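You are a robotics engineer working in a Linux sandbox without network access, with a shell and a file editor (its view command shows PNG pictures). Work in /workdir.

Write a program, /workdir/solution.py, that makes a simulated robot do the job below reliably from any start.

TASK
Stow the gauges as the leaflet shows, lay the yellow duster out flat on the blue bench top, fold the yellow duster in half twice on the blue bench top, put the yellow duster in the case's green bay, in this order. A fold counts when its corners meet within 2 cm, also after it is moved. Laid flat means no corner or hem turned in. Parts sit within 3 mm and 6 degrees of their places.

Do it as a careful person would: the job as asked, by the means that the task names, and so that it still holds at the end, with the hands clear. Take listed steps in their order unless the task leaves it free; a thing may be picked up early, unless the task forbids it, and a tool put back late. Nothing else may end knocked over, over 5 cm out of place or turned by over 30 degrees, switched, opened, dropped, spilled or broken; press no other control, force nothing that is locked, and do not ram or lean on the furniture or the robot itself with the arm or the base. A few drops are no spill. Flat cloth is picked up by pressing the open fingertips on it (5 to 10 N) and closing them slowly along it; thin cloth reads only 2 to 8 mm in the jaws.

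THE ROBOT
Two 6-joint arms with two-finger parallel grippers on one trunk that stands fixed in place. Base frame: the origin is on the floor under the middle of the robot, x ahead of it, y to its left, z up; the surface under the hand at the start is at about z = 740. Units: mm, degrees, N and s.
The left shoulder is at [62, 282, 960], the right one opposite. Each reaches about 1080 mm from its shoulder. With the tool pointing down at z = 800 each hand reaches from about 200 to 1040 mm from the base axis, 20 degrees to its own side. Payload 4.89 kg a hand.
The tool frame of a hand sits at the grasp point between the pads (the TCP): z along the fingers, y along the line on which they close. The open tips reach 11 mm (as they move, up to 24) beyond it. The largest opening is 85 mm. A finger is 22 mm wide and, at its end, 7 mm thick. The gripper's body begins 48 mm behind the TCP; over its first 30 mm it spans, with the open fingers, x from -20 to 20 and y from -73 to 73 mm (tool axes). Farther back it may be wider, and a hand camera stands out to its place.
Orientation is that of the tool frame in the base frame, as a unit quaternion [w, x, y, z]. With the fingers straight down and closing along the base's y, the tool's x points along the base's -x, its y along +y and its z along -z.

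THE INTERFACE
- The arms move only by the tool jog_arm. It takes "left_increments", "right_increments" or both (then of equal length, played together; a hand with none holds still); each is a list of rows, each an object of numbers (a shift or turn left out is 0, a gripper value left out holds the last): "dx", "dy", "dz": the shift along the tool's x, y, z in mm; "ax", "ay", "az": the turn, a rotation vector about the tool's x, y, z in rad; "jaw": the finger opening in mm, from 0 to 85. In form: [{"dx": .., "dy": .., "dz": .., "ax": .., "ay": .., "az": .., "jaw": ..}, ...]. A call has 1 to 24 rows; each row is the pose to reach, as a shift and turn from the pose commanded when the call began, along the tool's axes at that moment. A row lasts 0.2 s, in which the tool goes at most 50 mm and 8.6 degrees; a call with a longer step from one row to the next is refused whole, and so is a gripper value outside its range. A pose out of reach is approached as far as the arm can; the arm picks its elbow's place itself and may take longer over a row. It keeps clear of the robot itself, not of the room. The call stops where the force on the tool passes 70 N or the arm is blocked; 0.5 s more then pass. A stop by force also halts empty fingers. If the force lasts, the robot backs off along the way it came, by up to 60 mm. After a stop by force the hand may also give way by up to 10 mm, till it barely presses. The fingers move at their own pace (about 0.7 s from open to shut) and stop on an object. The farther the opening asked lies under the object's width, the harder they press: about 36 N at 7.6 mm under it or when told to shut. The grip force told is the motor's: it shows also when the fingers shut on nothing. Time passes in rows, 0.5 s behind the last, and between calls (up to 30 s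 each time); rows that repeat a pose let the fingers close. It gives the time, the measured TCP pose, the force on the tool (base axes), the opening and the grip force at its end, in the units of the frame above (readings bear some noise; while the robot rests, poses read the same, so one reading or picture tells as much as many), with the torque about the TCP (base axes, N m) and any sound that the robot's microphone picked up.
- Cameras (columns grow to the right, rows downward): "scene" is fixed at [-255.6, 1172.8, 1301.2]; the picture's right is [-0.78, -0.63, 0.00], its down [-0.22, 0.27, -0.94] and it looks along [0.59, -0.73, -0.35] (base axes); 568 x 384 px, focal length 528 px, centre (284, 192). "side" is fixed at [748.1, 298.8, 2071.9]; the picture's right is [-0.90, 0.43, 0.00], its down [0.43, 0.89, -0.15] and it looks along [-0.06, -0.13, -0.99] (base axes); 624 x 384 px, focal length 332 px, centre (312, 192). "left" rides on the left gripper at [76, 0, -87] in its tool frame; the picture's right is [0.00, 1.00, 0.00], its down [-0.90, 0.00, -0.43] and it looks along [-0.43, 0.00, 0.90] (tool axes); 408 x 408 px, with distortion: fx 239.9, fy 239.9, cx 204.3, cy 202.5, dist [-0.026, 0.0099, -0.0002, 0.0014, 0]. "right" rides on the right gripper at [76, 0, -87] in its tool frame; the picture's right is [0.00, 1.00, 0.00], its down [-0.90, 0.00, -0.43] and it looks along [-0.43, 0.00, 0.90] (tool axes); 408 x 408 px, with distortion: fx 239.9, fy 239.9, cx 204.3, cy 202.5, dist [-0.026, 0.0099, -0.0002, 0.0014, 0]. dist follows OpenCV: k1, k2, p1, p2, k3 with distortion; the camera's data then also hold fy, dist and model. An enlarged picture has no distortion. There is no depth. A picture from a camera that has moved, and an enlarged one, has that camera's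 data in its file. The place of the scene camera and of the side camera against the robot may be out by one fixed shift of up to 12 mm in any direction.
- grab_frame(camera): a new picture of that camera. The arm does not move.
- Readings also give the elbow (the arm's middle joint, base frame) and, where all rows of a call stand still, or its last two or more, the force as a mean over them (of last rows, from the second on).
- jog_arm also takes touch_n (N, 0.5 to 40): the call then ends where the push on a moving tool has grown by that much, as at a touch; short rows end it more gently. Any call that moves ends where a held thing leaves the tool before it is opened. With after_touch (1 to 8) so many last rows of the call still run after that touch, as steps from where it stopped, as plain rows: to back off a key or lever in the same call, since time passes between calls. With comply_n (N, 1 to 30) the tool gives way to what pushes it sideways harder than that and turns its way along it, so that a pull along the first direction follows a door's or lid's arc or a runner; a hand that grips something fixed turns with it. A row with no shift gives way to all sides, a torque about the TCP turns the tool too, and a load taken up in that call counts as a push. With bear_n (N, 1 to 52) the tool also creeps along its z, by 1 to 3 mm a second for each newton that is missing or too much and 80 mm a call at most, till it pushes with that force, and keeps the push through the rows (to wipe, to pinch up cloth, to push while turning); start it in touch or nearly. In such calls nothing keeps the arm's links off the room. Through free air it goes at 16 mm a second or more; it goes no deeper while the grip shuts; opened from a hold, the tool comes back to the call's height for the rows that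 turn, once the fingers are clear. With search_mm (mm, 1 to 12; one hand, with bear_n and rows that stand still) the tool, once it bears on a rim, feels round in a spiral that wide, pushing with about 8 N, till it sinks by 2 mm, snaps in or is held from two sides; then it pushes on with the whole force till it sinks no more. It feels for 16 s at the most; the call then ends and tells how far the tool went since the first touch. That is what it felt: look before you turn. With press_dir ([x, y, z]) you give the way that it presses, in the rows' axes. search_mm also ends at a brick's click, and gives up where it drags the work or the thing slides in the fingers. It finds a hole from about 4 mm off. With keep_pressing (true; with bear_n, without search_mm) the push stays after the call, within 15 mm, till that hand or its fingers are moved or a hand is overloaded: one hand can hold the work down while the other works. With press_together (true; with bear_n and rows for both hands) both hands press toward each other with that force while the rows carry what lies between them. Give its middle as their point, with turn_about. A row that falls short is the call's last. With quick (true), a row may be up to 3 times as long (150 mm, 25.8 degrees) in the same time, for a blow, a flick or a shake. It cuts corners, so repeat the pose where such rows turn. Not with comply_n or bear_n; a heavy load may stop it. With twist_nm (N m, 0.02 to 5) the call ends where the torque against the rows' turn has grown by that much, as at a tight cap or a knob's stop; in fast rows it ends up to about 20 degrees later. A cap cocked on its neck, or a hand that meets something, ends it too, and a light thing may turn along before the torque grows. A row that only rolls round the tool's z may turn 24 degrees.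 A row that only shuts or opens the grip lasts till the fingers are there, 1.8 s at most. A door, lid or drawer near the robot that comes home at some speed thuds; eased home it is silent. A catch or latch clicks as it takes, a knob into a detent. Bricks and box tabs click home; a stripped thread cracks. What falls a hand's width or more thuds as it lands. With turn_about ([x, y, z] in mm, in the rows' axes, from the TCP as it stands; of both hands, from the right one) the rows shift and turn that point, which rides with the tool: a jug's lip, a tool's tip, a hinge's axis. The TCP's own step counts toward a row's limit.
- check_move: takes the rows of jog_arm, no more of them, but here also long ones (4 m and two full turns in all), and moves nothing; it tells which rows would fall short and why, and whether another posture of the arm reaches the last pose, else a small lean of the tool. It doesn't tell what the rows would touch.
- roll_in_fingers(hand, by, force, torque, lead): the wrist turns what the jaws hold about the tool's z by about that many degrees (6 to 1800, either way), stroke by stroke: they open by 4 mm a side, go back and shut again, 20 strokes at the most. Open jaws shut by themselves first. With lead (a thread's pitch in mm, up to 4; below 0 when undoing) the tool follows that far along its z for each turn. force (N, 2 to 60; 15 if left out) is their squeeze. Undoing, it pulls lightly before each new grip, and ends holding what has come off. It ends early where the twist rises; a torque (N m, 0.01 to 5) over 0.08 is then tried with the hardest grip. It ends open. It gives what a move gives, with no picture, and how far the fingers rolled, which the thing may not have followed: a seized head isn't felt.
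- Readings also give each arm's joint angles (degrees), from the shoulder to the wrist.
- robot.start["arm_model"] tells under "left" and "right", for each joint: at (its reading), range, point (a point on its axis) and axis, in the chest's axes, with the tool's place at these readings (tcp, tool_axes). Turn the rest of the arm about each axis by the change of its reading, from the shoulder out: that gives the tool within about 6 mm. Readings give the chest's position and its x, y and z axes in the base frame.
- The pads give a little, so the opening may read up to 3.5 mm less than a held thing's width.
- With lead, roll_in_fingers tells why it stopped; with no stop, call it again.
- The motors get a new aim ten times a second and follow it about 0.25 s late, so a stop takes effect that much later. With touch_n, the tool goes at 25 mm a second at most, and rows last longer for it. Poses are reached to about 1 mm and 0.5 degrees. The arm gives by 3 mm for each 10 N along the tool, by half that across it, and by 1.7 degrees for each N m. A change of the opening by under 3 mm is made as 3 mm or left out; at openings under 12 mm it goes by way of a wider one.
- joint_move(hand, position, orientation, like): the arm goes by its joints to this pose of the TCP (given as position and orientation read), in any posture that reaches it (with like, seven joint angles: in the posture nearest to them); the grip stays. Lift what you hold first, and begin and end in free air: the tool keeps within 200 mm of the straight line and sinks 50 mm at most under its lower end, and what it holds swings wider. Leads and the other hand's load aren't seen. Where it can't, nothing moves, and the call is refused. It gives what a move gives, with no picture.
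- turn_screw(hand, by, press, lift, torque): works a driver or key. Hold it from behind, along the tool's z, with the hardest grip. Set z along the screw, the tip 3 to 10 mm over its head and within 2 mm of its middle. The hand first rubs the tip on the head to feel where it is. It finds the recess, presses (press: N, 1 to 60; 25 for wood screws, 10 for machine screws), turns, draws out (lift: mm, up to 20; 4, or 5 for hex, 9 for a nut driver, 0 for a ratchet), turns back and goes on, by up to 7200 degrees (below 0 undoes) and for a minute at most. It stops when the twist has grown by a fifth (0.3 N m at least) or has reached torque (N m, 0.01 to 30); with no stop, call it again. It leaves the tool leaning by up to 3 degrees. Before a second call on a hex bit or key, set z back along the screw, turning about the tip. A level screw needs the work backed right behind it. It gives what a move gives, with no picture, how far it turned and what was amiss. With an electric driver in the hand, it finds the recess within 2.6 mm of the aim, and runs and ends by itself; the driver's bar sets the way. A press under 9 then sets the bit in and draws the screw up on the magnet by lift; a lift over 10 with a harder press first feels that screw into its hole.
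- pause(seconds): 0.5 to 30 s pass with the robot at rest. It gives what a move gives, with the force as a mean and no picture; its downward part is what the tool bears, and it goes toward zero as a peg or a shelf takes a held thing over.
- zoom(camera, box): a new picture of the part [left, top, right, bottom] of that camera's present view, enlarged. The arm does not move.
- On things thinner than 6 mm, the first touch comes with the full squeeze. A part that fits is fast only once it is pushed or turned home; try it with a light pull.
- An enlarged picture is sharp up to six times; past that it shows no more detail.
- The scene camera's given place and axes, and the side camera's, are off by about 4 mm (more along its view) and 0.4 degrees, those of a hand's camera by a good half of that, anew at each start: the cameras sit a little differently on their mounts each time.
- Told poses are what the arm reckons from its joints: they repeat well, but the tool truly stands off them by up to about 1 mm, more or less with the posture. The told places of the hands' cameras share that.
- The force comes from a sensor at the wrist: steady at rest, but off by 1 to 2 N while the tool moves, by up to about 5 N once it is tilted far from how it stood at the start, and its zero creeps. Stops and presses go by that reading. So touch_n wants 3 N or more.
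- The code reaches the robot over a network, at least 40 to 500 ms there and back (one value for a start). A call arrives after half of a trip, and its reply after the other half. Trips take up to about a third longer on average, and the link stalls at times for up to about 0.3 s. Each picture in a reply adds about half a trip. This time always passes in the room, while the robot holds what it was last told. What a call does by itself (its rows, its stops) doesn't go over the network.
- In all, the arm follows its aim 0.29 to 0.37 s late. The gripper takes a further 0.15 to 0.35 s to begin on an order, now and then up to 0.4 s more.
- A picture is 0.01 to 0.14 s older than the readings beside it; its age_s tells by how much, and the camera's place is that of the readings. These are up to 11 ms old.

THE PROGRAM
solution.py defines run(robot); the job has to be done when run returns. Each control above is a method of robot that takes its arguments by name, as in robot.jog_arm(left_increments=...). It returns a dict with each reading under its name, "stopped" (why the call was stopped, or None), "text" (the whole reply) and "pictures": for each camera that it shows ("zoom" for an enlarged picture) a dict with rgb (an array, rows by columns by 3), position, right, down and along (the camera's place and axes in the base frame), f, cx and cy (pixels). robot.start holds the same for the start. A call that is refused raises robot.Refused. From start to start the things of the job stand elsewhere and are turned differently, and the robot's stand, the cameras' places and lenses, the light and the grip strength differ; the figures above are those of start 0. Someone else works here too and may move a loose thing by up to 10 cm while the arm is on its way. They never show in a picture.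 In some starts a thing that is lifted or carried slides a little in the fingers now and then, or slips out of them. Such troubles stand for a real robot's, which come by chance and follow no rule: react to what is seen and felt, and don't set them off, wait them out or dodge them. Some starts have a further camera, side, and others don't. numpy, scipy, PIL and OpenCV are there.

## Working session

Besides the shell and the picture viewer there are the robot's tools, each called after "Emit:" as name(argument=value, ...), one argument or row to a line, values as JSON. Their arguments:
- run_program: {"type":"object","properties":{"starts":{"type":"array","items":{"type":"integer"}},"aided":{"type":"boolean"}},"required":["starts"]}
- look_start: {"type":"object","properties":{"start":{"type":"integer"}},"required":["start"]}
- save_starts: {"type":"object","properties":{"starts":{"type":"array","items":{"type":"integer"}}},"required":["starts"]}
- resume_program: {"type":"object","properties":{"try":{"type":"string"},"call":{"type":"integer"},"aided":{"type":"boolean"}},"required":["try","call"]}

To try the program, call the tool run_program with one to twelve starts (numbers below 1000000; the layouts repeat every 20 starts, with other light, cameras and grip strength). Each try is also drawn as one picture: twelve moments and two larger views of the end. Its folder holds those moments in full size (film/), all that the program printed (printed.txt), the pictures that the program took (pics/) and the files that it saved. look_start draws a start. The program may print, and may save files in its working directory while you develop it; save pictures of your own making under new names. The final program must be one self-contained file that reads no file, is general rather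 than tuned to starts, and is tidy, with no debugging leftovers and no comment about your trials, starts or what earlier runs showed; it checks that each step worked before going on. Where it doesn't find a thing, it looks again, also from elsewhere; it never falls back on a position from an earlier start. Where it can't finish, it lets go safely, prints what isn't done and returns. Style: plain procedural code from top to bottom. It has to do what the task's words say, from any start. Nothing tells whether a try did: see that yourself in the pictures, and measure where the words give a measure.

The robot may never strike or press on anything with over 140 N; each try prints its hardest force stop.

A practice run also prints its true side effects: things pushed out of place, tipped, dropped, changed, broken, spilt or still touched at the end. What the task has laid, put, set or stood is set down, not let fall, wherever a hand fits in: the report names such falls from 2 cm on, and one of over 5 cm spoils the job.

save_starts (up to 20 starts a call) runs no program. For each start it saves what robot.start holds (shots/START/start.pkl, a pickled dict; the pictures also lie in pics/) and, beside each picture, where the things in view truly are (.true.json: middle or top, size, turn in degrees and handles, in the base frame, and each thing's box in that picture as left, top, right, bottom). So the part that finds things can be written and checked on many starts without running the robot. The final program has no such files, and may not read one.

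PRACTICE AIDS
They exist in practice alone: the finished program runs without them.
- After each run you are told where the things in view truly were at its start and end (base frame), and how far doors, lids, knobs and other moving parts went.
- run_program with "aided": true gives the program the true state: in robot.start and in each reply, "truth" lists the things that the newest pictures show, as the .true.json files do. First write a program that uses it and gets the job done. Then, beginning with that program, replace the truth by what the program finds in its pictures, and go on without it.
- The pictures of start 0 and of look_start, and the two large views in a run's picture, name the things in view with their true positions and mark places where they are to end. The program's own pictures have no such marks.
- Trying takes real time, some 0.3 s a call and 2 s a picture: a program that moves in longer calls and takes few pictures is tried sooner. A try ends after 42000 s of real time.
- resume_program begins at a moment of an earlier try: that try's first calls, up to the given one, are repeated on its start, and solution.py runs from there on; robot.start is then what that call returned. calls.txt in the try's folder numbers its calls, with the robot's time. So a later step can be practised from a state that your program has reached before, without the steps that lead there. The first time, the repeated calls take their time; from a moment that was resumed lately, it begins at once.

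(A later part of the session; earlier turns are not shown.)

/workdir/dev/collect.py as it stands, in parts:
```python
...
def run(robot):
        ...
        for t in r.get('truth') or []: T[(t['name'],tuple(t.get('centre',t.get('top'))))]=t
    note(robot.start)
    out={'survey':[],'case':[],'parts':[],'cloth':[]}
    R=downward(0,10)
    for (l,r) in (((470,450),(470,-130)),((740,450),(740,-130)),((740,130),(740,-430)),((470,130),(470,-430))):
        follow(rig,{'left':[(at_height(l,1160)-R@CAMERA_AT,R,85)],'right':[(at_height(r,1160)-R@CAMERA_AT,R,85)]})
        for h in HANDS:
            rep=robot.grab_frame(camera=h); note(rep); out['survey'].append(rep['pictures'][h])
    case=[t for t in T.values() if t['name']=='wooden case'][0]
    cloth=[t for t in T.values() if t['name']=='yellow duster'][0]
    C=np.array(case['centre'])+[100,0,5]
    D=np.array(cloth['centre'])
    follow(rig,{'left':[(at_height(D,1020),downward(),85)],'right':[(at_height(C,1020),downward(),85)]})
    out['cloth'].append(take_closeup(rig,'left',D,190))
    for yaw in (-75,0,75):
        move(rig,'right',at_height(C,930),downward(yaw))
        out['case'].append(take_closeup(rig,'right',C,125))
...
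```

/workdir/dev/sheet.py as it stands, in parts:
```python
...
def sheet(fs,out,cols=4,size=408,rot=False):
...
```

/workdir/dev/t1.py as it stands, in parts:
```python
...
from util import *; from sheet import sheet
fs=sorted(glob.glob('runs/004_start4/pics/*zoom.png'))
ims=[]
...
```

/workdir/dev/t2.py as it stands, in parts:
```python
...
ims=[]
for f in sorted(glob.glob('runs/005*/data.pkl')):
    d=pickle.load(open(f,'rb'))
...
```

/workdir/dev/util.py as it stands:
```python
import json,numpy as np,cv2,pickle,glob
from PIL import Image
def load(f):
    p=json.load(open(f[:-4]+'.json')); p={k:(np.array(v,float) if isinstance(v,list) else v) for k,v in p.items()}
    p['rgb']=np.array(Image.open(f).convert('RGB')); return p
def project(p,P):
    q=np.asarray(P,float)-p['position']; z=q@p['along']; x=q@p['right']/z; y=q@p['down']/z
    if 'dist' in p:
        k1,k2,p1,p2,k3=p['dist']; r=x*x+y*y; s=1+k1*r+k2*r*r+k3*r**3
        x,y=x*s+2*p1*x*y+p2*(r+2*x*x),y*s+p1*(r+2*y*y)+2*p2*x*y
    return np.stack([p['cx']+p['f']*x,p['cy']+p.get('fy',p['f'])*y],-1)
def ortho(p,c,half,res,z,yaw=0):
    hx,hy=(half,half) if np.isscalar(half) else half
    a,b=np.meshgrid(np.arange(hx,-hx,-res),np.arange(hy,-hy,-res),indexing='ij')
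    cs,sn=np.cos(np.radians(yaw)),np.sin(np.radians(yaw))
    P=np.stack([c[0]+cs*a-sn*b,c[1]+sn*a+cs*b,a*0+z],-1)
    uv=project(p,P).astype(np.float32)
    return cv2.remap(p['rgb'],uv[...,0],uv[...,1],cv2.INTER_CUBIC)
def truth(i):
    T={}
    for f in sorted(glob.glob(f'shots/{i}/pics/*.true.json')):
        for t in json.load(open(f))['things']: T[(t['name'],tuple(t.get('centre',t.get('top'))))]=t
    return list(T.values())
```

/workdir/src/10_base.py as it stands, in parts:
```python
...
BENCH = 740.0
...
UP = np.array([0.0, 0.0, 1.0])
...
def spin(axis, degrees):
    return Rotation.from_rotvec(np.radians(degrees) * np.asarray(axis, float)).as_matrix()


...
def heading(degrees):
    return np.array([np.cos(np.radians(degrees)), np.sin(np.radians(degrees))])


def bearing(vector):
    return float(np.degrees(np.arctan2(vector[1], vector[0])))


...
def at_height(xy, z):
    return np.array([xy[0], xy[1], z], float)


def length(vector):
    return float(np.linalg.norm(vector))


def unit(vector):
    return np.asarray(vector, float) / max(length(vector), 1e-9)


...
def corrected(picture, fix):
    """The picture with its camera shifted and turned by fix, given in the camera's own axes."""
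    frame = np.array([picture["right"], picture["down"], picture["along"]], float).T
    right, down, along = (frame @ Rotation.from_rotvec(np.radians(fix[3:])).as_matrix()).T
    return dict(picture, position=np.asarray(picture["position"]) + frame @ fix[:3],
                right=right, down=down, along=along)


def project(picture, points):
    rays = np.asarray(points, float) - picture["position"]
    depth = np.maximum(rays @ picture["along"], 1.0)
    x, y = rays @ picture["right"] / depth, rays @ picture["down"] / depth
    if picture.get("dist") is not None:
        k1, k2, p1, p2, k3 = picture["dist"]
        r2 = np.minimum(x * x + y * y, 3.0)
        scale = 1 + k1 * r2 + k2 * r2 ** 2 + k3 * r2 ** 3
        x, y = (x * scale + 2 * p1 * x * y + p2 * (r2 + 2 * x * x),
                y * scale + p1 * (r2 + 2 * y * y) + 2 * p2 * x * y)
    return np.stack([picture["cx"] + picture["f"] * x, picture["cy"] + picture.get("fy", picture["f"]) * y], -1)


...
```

View /workdir/v/a.png

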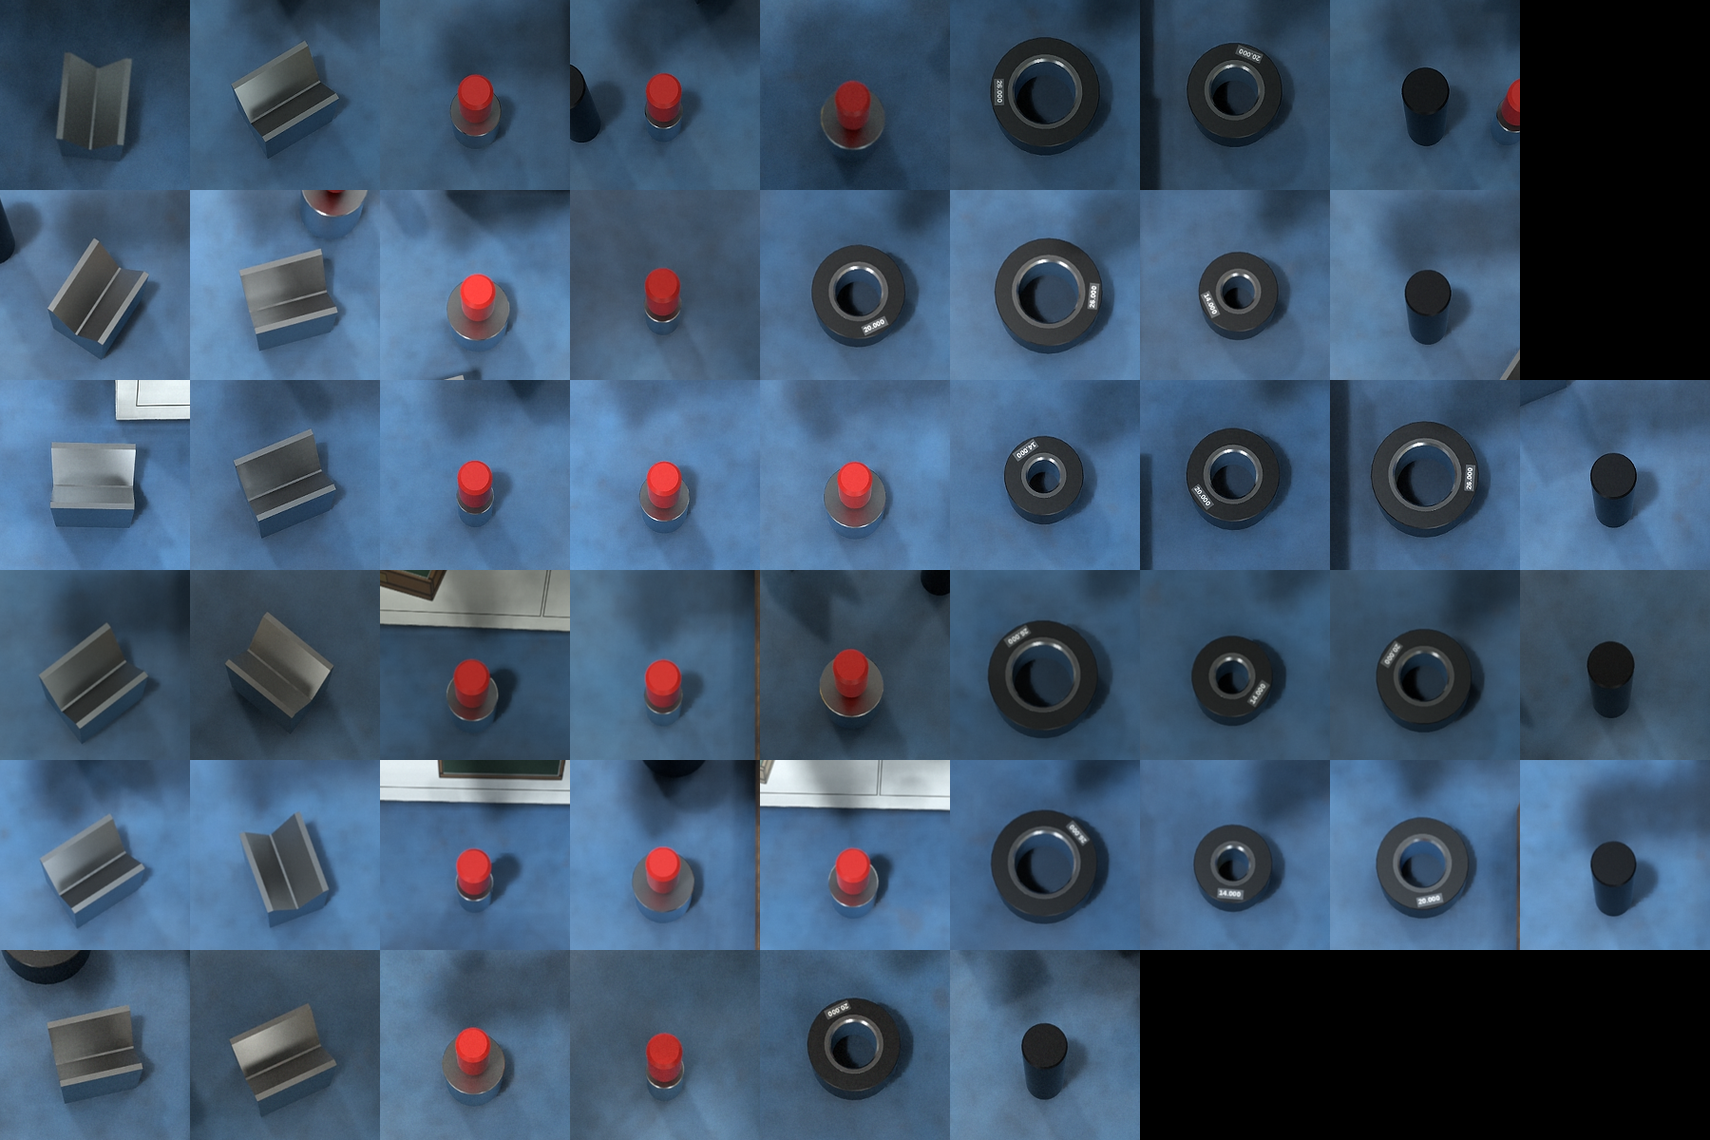

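View /workdir/v/b.png

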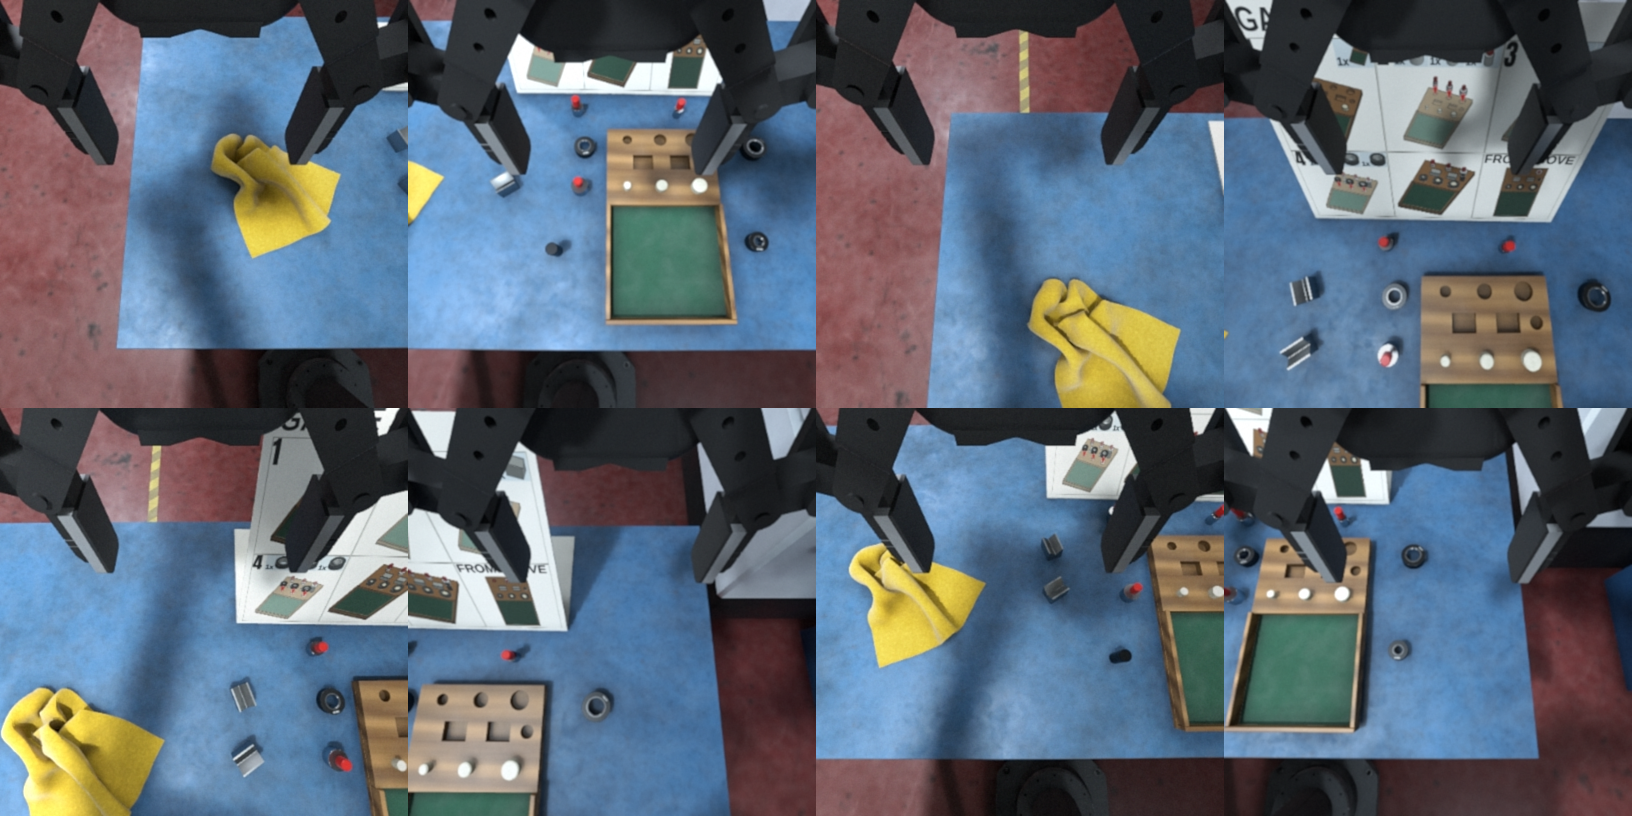

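```bash
cd /workdir; cat > src/20_fit.py <<'E'
# ---------------------------------------------------------------- fitting edge models
# An outline is an array of rows [x, y, z, tangent x, y, z] in the frame of its thing.

def arc(radius, z, centre=(0.0, 0.0), middle=0.0, half=180.0, spacing=2.0):
    count = max(int(np.radians(2 * half) * radius / spacing), 3)
    angles = np.radians(middle + half * (2 * (np.arange(count) + 0.5) / count - 1))
    cos, sin = np.cos(angles), np.sin(angles)
    return np.stack([centre[0] + radius * cos, centre[1] + radius * sin, z + 0 * cos, -sin, cos, 0 * cos], 1)


def line(start, end, spacing=2.0):
    start, end = np.array(start, float), np.array(end, float)
    count = max(int(length(end - start) / spacing), 2)
    shares = (np.arange(count)[:, None] + 1) / (count + 1)
    return np.hstack([start + shares * (end - start), np.tile(unit(end - start), (count, 1))])


def flanks(radius, low, high, view):
    """The two straight sides of an upright cylinder as seen from the bearing view."""
    return np.vstack([line(at_height(radius * heading(view + side), low),
                           at_height(radius * heading(view + side), high), 3.0) for side in (-88, 88)])


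def placed(outline, pose):
    """The outline in the base frame, for a pose (x, y, yaw) on the bench."""
    turn = spin(UP, pose[2])
    return np.hstack([outline[:, :3] @ turn.T + at_height(pose, BENCH), outline[:, 3:] @ turn.T])


def pixels_and_normals(picture, outline):
    pixels = project(picture, outline[:, :3])
    run = project(picture, outline[:, :3] + 0.1 * outline[:, 3:]) - pixels
    return pixels, np.stack([-run[:, 1], run[:, 0]], 1) / np.maximum(np.hypot(*run.T), 1e-9)[:, None]


def pixels_per_mm(picture, point):
    return picture["f"] / ((point - picture["position"]) @ picture["along"])


def gradients(picture, blur):
    tone = cv2.GaussianBlur(np.log(picture["rgb"].astype(np.float32) + 25.0), (0, 0), blur)
    return cv2.Scharr(tone, cv2.CV_32F, 1, 0) / 32, cv2.Scharr(tone, cv2.CV_32F, 0, 1) / 32


def edge_field(picture, blur=1.1):
    """For each pixel, the doubled direction of the edge there; its size goes to one on a clear edge."""
    gx, gy = gradients(picture, blur)
    xx, yy, xy = (gx * gx).sum(2), (gy * gy).sum(2), (gx * gy).sum(2)
    floor = max(6.0 * float(np.median(xx + yy)), (0.035 / blur) ** 2)
    return np.stack([xx - yy, 2 * xy], 2) / (xx + yy + floor)[..., None]


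def match(picture, field, outline, shifts):
    """How well the outline lies on edges, from -1 to 1, for each of the shifts along the bench."""
    _, normals = pixels_and_normals(picture, outline)
    doubled = np.stack([normals[:, 0] ** 2 - normals[:, 1] ** 2, 2 * normals[:, 0] * normals[:, 1]], 1)
    pixels = project(picture, outline[None, :, :3] + np.c_[shifts, np.zeros(len(shifts))][:, None])
    found = cv2.remap(field, pixels.astype(np.float32), None, cv2.INTER_LINEAR)
    return (found * doubled).sum(2).mean(1)


def search(picture, field, outline_of, centre, span, spacing, yaws):
    """The best (score, pose) on a grid round the centre; outline_of(pose) gives the outline."""
    steps = np.arange(-span, span + 1e-6, spacing)
    shifts = np.stack(np.meshgrid(steps, steps), -1).reshape(-1, 2)
    best = (-1.0, None)
    for yaw in yaws:
        scores = match(picture, field, outline_of(np.r_[centre[:2], yaw]), shifts)
        if scores.max() > best[0]:
            best = (float(scores.max()), np.r_[centre[:2] + shifts[scores.argmax()], yaw])
    return best


def nearest_edges(picture, slopes, outline, reach):
    """For each point of the outline: the edge pixel across it within reach, the normal, and a weight."""
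    pixels, normals = pixels_and_normals(picture, outline)
    offsets = np.linspace(-reach, reach, 21)
    probes = (pixels[:, None] + offsets[None, :, None] * normals[:, None]).astype(np.float32)
    gx, gy = (cv2.remap(slope, probes, None, cv2.INTER_CUBIC) for slope in slopes)
    strength = np.linalg.norm(gx * normals[:, None, :1] + gy * normals[:, None, 1:], axis=2)
    inner = strength[:, 1:-1]
    peaks = inner * (inner > strength[:, :-2]) * (inner >= strength[:, 2:])
    rows, best = np.arange(len(pixels)), (peaks * np.exp(-(offsets[1:-1] / reach) ** 2)).argmax(1)
    before, top, after = (strength[rows, best + k] for k in (0, 1, 2))
    between = np.clip(0.5 * (before - after) / np.minimum(before - 2 * top + after, -1e-9), -0.5, 0.5)
    across = offsets[best + 1] + between * (offsets[1] - offsets[0])
    return pixels + across[:, None] * normals, normals, np.clip((peaks[rows, best] - 0.01) / 0.05, 0, 1)


def refine(pictures, views_of, values, reaches=(4.0, 2.5, 1.5), stiffness=0.02):
    """Adjusts values till the (picture, outline) pairs of views_of(values) lie on their edges.

    Gives the values and the share of the outline that then lies within a pixel of an edge."""
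    values = start = np.array(values, float)
    slopes = [gradients(picture, 0.8) for picture in pictures]
    for reach in reaches:
        targets = [nearest_edges(picture, slope, outline, reach)
                   for (picture, outline), slope in zip(views_of(values), slopes)]

        def misses(trial):
            return np.concatenate([((project(picture, outline[:, :3]) - edges) * normals).sum(1)
                                   for (picture, outline), (edges, normals, _) in zip(views_of(trial), targets)])

        weights = np.concatenate([weight for _, _, weight in targets])
        values = values + least_squares(
            lambda change: np.r_[misses(values + change) * weights, stiffness * (values + change - start)],
            np.zeros(len(values)), loss="cauchy", f_scale=reach / 4, max_nfev=15).x
    return values, float(np.mean((np.abs(misses(values)) < 1.0) * (weights > 0.1)))


E
cat > dev/t3.py <<'E'
import sys; sys.path.insert(0,'dev')
from util import *; from sheet import sheet
exec(open('src/10_base.py').read()+open('src/20_fit.py').read())
def case_outline(q):
    o=[]
    n=lambda a,k: a
    def A(r,z,c,cnt): return arc(r,z,c,spacing=2*np.pi*r/(cnt+.5))
    for i,v in enumerate((62,0,-62)):
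        o.append(A(q[i],22,(147,v),30))
        o.append(A(q[3+i],q[6],(q[7],v*q[15]/62),30))
    o.append(A(q[8],22,(q[9],q[10]),30))
    for s in (1,-1):
        c=[(q[9]+a*q[12],s*q[11]+b*q[13],22) for a,b in ((1,1),(1,-1),(-1,-1),(-1,1))]
        o+=[line(c[k],c[(k+1)%4],length(np.subtract(c[k],c[(k+1)%4]))/12.5) for k in range(4)]
    o+=[line((q[14],-95,22),(q[14],95,22),5)]+[line((30,s*q[16],22),(165,s*q[16],22),5) for s in (1,-1)]
    return np.vstack(o)
q0=np.array([9.2,12,15,6.7,9.7,12.7,34,55,10.2,101.5,-78,34,14.4,18.4,170,62,100])
def draw(p,o,s=3):
    im=cv2.resize(p['rgb'],None,fx=s,fy=s,interpolation=cv2.INTER_CUBIC)
    for u,v in project(p,o[:,:3]): cv2.circle(im,(int((u+.5)*s),int((v+.5)*s)),1,(0,255,0),-1)
    return im
np.set_printoptions(precision=2,suppress=True,linewidth=160)
sets=[(f,pickle.load(open(f,'rb'))) for f in sorted(glob.glob('runs/005*/data.pkl'))]
sets=[(f,d['case'],[t for t in d['truth'] if t['name']=='wooden case'][0]) for f,d in sets]
sets.append(('4',[load(f) for f in sorted(glob.glob('runs/004_start4/pics/*zoom.png'))[:4]],{'centre':[625,-157],'yaw':-88}))
for f,pics,t in sets:
    pose=np.r_[t['centre'][:2],t['yaw']+90]
    O=case_outline(q0)
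    # per picture
    tg=[]
    for p in pics:
        s,ps=search(p,edge_field(p),lambda x:placed(O,x),pose,8,1,pose[2]+np.arange(-1,1.1,.5))
        ps,sh=refine([p],lambda x:[(p,placed(O,x))],ps); tg.append(ps)
    tg=np.array(tg)
    # initial camera guess from the poses
    def views(x): return [(corrected(p,x[3:9]),placed(O,x[:3])) for p in pics]
    def r0(x): return np.r_[np.concatenate([(project(c,o[:,:3])-project(p,placed(O,g)[:,:3])).ravel() for (c,o),p,g in zip(views(x),pics,tg)]),x[3:6]*3,x[6:]*30]
    x=least_squares(r0,np.r_[pose,np.zeros(6)]).x
    x,sh=refine(pics,views,x)
    print(f,t['centre'],x,round(sh,2))
    y,sh=refine(pics,lambda y:[(corrected(p,y[3:9]),placed(case_outline(y[9:]),y[:3])) for p in pics],np.r_[x,q0],(2,1.5))
    print('    ',y[:9],y[9:],round(sh,2))
    res=[]
    for p in pics:
        c=corrected(p,x[3:]); res.append(refine([c],lambda z:[(c,placed(O,z))],x[:3])[0]-x[:3])
    print('    resid',np.array(res).ravel())
sheet([draw(c,o) for c,o in views(x)[:2]],'v/a.png',2,900)
E
python3 dev/t3.py
```

```text
runs/005_start20/data.pkl [665.0, -120.0, 757.0] [ 665.65 -125.62    2.98   -4.25   -1.19    1.14    0.02    1.23   -2.82] 0.85
     [ 665.78 -123.85    1.96   -2.82   -1.24    0.72    0.01    0.77   -1.86] [  9.11  12.12  15.12   7.09   9.58  12.81  32.44  54.18  10.12 100.98 -78.    34.01  14.48  18.46 170.06  62.62 100.09] 0.88
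    resid [-0.09  0.08 -0.04  0.18  0.04 -0.   -0.04 -0.07  0.02]
runs/005_start21/data.pkl [615.0, -220.0, 757.0] [ 615.44 -205.99   -7.78   12.15    3.71   -0.15    0.14   -3.45    6.89] 0.83
     [ 615.29 -209.67   -5.7     9.34    3.08   -0.95    0.06   -2.51    5.01] [  8.99  12.02  15.03   6.8    9.51  12.94  32.    54.12  10.   100.98 -78.03  34.    14.41  18.36 170.15  62.76 100.2 ] 0.85
    resid [-0.04  0.02 -0.02  0.01  0.02  0.01  0.07 -0.06  0.02]
runs/005_start22/data.pkl [515.0, -270.0, 757.0] [ 515.47 -281.16    6.26   -8.53    0.79   -2.29   -0.04    2.57   -5.59] 0.86
     [ 515.23 -274.72    2.6    -3.2     0.63   -2.82   -0.02    0.9    -2.28] [  9.11  12.12  15.12   7.07   9.59  12.7   32.85  54.25  10.13 100.98 -78.05  34.01  14.48  18.47 170.06  62.47 100.1 ] 0.87
    resid [-0.17  0.04 -0.02  0.31  0.14 -0.04 -0.11 -0.05 -0.01]
runs/005_start27/data.pkl [565.0, -120.0, 757.0] [ 563.49 -126.82    4.25   -5.29    2.87    4.55    0.01    1.78   -3.86] 0.79
     [ 564.06 -129.72    5.9    -7.69    3.07    3.68   -0.03    2.56   -5.36] [  8.87  11.92  14.95   7.18   9.4   12.87  33.6   54.14   9.91 100.99 -78.07  34.01  14.36  18.27 170.23  62.35 100.35] 0.83
    resid [ 0.02 -0.06  0.02 -0.07  0.05 -0.02  0.06  0.01 -0.  ]
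runs/005_start29/data.pkl [565.0, -220.0, 757.0] [ 565.2  -219.18    0.14   -0.02    4.39   -2.59    0.1     0.11   -0.29] 0.77
     [ 565.56 -222.13    1.81   -2.68    4.31   -3.59    0.03    0.94   -1.81] [  8.83  11.9   14.94   7.33   9.43  12.76  32.62  54.28   9.86 100.97 -78.04  34.01  14.35  18.22 170.27  62.38 100.34] 0.83
    resid [ 0.03  0.02 -0.02 -0.11  0.01 -0.01  0.01 -0.06  0.04]
runs/005_start36/data.pkl [715.0, -170.0, 757.0] [ 715.87 -146.96  -12.94   18.      2.07   -2.58    0.31   -5.78   11.81] 0.84
     [ 714.8  -154.55   -8.61   11.82    0.83   -3.84    0.24   -3.82    7.9 ] [  8.99  12.01  15.02   7.12   9.6   12.82  32.98  54.33  10.   101.   -78.05  34.02  14.41  18.37 170.14  62.49 100.24] 0.86
    resid [-0.02 -0.02 -0.   -0.01  0.    0.02  0.08 -0.01 -0.01]
4 [625, -157] [ 623.76 -156.09    2.12    2.11    0.95   -0.5    -0.1    -0.11    0.15] 0.81
     [ 624.04 -156.1     2.11    1.92    1.33   -0.98   -0.07   -0.08    0.17] [  9.04  12.05  15.04   6.72   9.52  12.83  32.62  54.28  10.07 101.05 -78.04  34.    14.44  18.39 170.11  62.4  100.18] 0.82
    resid [ 0.01 -0.06  0.   -0.1  -0.01  0.   -0.04  0.01  0.02  0.08  0.08 -0.03]
```

```bash
cd /workdir; python3 - <<'E'
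s=open('src/10_base.py').read()
s=s.replace('''    return np.stack([picture["cx"] + picture["f"] * x, picture["cy"] + picture.get("fy", picture["f"]) * y], -1)''','''    return np.stack([picture["cx"] + picture["f"] * x, picture["cy"] + picture.get("fy", picture["f"]) * y], -1) - 0.5''')
open('src/10_base.py','w').write(s)
E
cat > dev/t4.py <<'E'
import sys; sys.path.insert(0,'dev')
from util import *; from sheet import sheet
exec(open('src/10_base.py').read()+open('src/20_fit.py').read())
np.set_printoptions(precision=2,suppress=True,linewidth=160)
def draw(p,o,s=1):
    im=cv2.resize(p['rgb'],None,fx=s,fy=s,interpolation=cv2.INTER_CUBIC)
    for u,v in project(p,o[:,:3]): cv2.circle(im,(int((u+.5)*s),int((v+.5)*s)),1,(0,255,0),-1)
    return im
fs=sorted(glob.glob('runs/004_start4/pics/*zoom.png'))
fix=np.array([2.11,.95,-.5,-.1,-.11,.15])
P=[corrected(load(f),fix) for f in fs]
def A(r,z,cnt=40,middle=0,half=180): return arc(r,z,(0,0),middle,half,spacing=np.radians(2*half)*r/(cnt+.5))
def L(a,b,n=8): return line(a,b,length(np.subtract(a,b))/(n+.5))
def F(r,a,b,view): return np.vstack([L(at_height(r*heading(view+s),a),at_height(r*heading(view+s),b),5) for s in (-88,88)])
def ring(q,view,ob): return np.vstack([A(q[0],q[3]),A(q[1],16),A(q[2],q[4])]+([A(q[0],0.3,15,view,60)] if ob else []))
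def plug(q,view,ob): return np.vstack([A(q[0],44,25),A(q[1],q[2],15,view+180,90),A(q[3],q[4],20,view,110 if q[3]>10 else 90)]+([F(q[1],q[4]+2,q[2],view),A(q[1],q[4],10,view,80),F(q[3],2,q[4],view)] if ob else []))
def cyl(q,view,ob): return np.vstack([A(q[0],46),A(q[1],q[2],15,view+180,80)]+([F(q[1],2,44,view)] if ob else []))
def vee(q,view,ob):
    o=[]
    for s in (1,-1):
        o+=[L((-q[0],s*q[1],30),(q[0],s*q[1],30)),L((-q[0],s*q[2],30),(q[0],s*q[2],30)),L((-q[0],s*q[3],q[4]),(q[0],s*q[3],q[4]))]
        o+=[L((e*q[0],s*q[3],q[4]),(e*q[0],s*q[2],30),5) for e in (1,-1)]
    return np.vstack(o)
items=[(ring,[750,-312,0],[20,12.5,10,15.5,15]),(ring,[733,-388,0],[23,15.5,13,15.5,15]),(ring,[580,-391,0],[17,9.5,7,15.5,15]),(vee,[648,4,168],[18,14,11.6,.5,19]),(vee,[584,21,-154],[18,14,11.6,.5,19]),
(plug,[713,3,0],[6.2,7.5,42.5,11.7,22]),(plug,[804,79,0],[6.2,7.5,42.5,14.7,22]),(plug,[671,78,0],[6.2,7.5,42.5,8.7,22]),(cyl,[830,-87,0],[9,9.8,45])]
ims=[]
for k,(m,pose,q) in enumerate(items):
    pics=P[4+2*k:6+2*k]; pose=np.array(pose,float)
    def views(x): return [(p,placed(m(x[3:],bearing(p['position'][:2]-pose[:2])-pose[2],i),x[:3] if m is vee else [*x[:2],0])) for i,p in enumerate(pics)]
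    p=pics[1]
    s,ps=search(p,edge_field(p,2),lambda x:placed(m(q,180-x[2],1),x),pose,4,.25,pose[2]+(np.arange(-2,2.1,.5) if m is vee else np.zeros(1)))
    x,sh=refine(pics,views,np.r_[ps,q],(7,5,3,2))
    print(m.__name__,pose,x,round(sh,2))
    ims+=[draw(p,o) for p,o in views(x)]
sheet(ims,'v/a.png',6,300)
E
python3 dev/t4.py
```

```text
ring [ 750. -312.    0.] [ 748.91 -311.32   -0.     19.91   12.58    9.89   15.73   15.31] 0.86
ring [ 733. -388.    0.] [ 731.91 -387.      0.     22.96   15.56   12.9    15.26   14.89] 0.95
ring [ 580. -391.    0.] [ 579.47 -390.16    0.     17.02    9.57    6.95   14.97   14.51] 0.84
vee [648.   4. 168.] [647.19   5.   167.83  18.01  14.03  11.45   0.51  17.64] 0.99
vee [ 584.   21. -154.] [ 583.25   22.27 -153.88   18.05   14.03   11.46    0.51   16.94] 0.72
plug [713.   3.   0.] [712.58   4.56  -0.     6.01   7.54  41.94  12.    21.08] 0.79
plug [804.  79.   0.] [804.03  80.26  -0.     6.     7.46  42.07  14.97  21.  ] 0.77
plug [671.  78.   0.] [670.94  79.57  -0.     6.     7.49  42.     8.58  21.62] 0.79
cyl [830. -87.   0.] [829.24 -86.06   0.     9.89  10.07  44.54] 0.66
```

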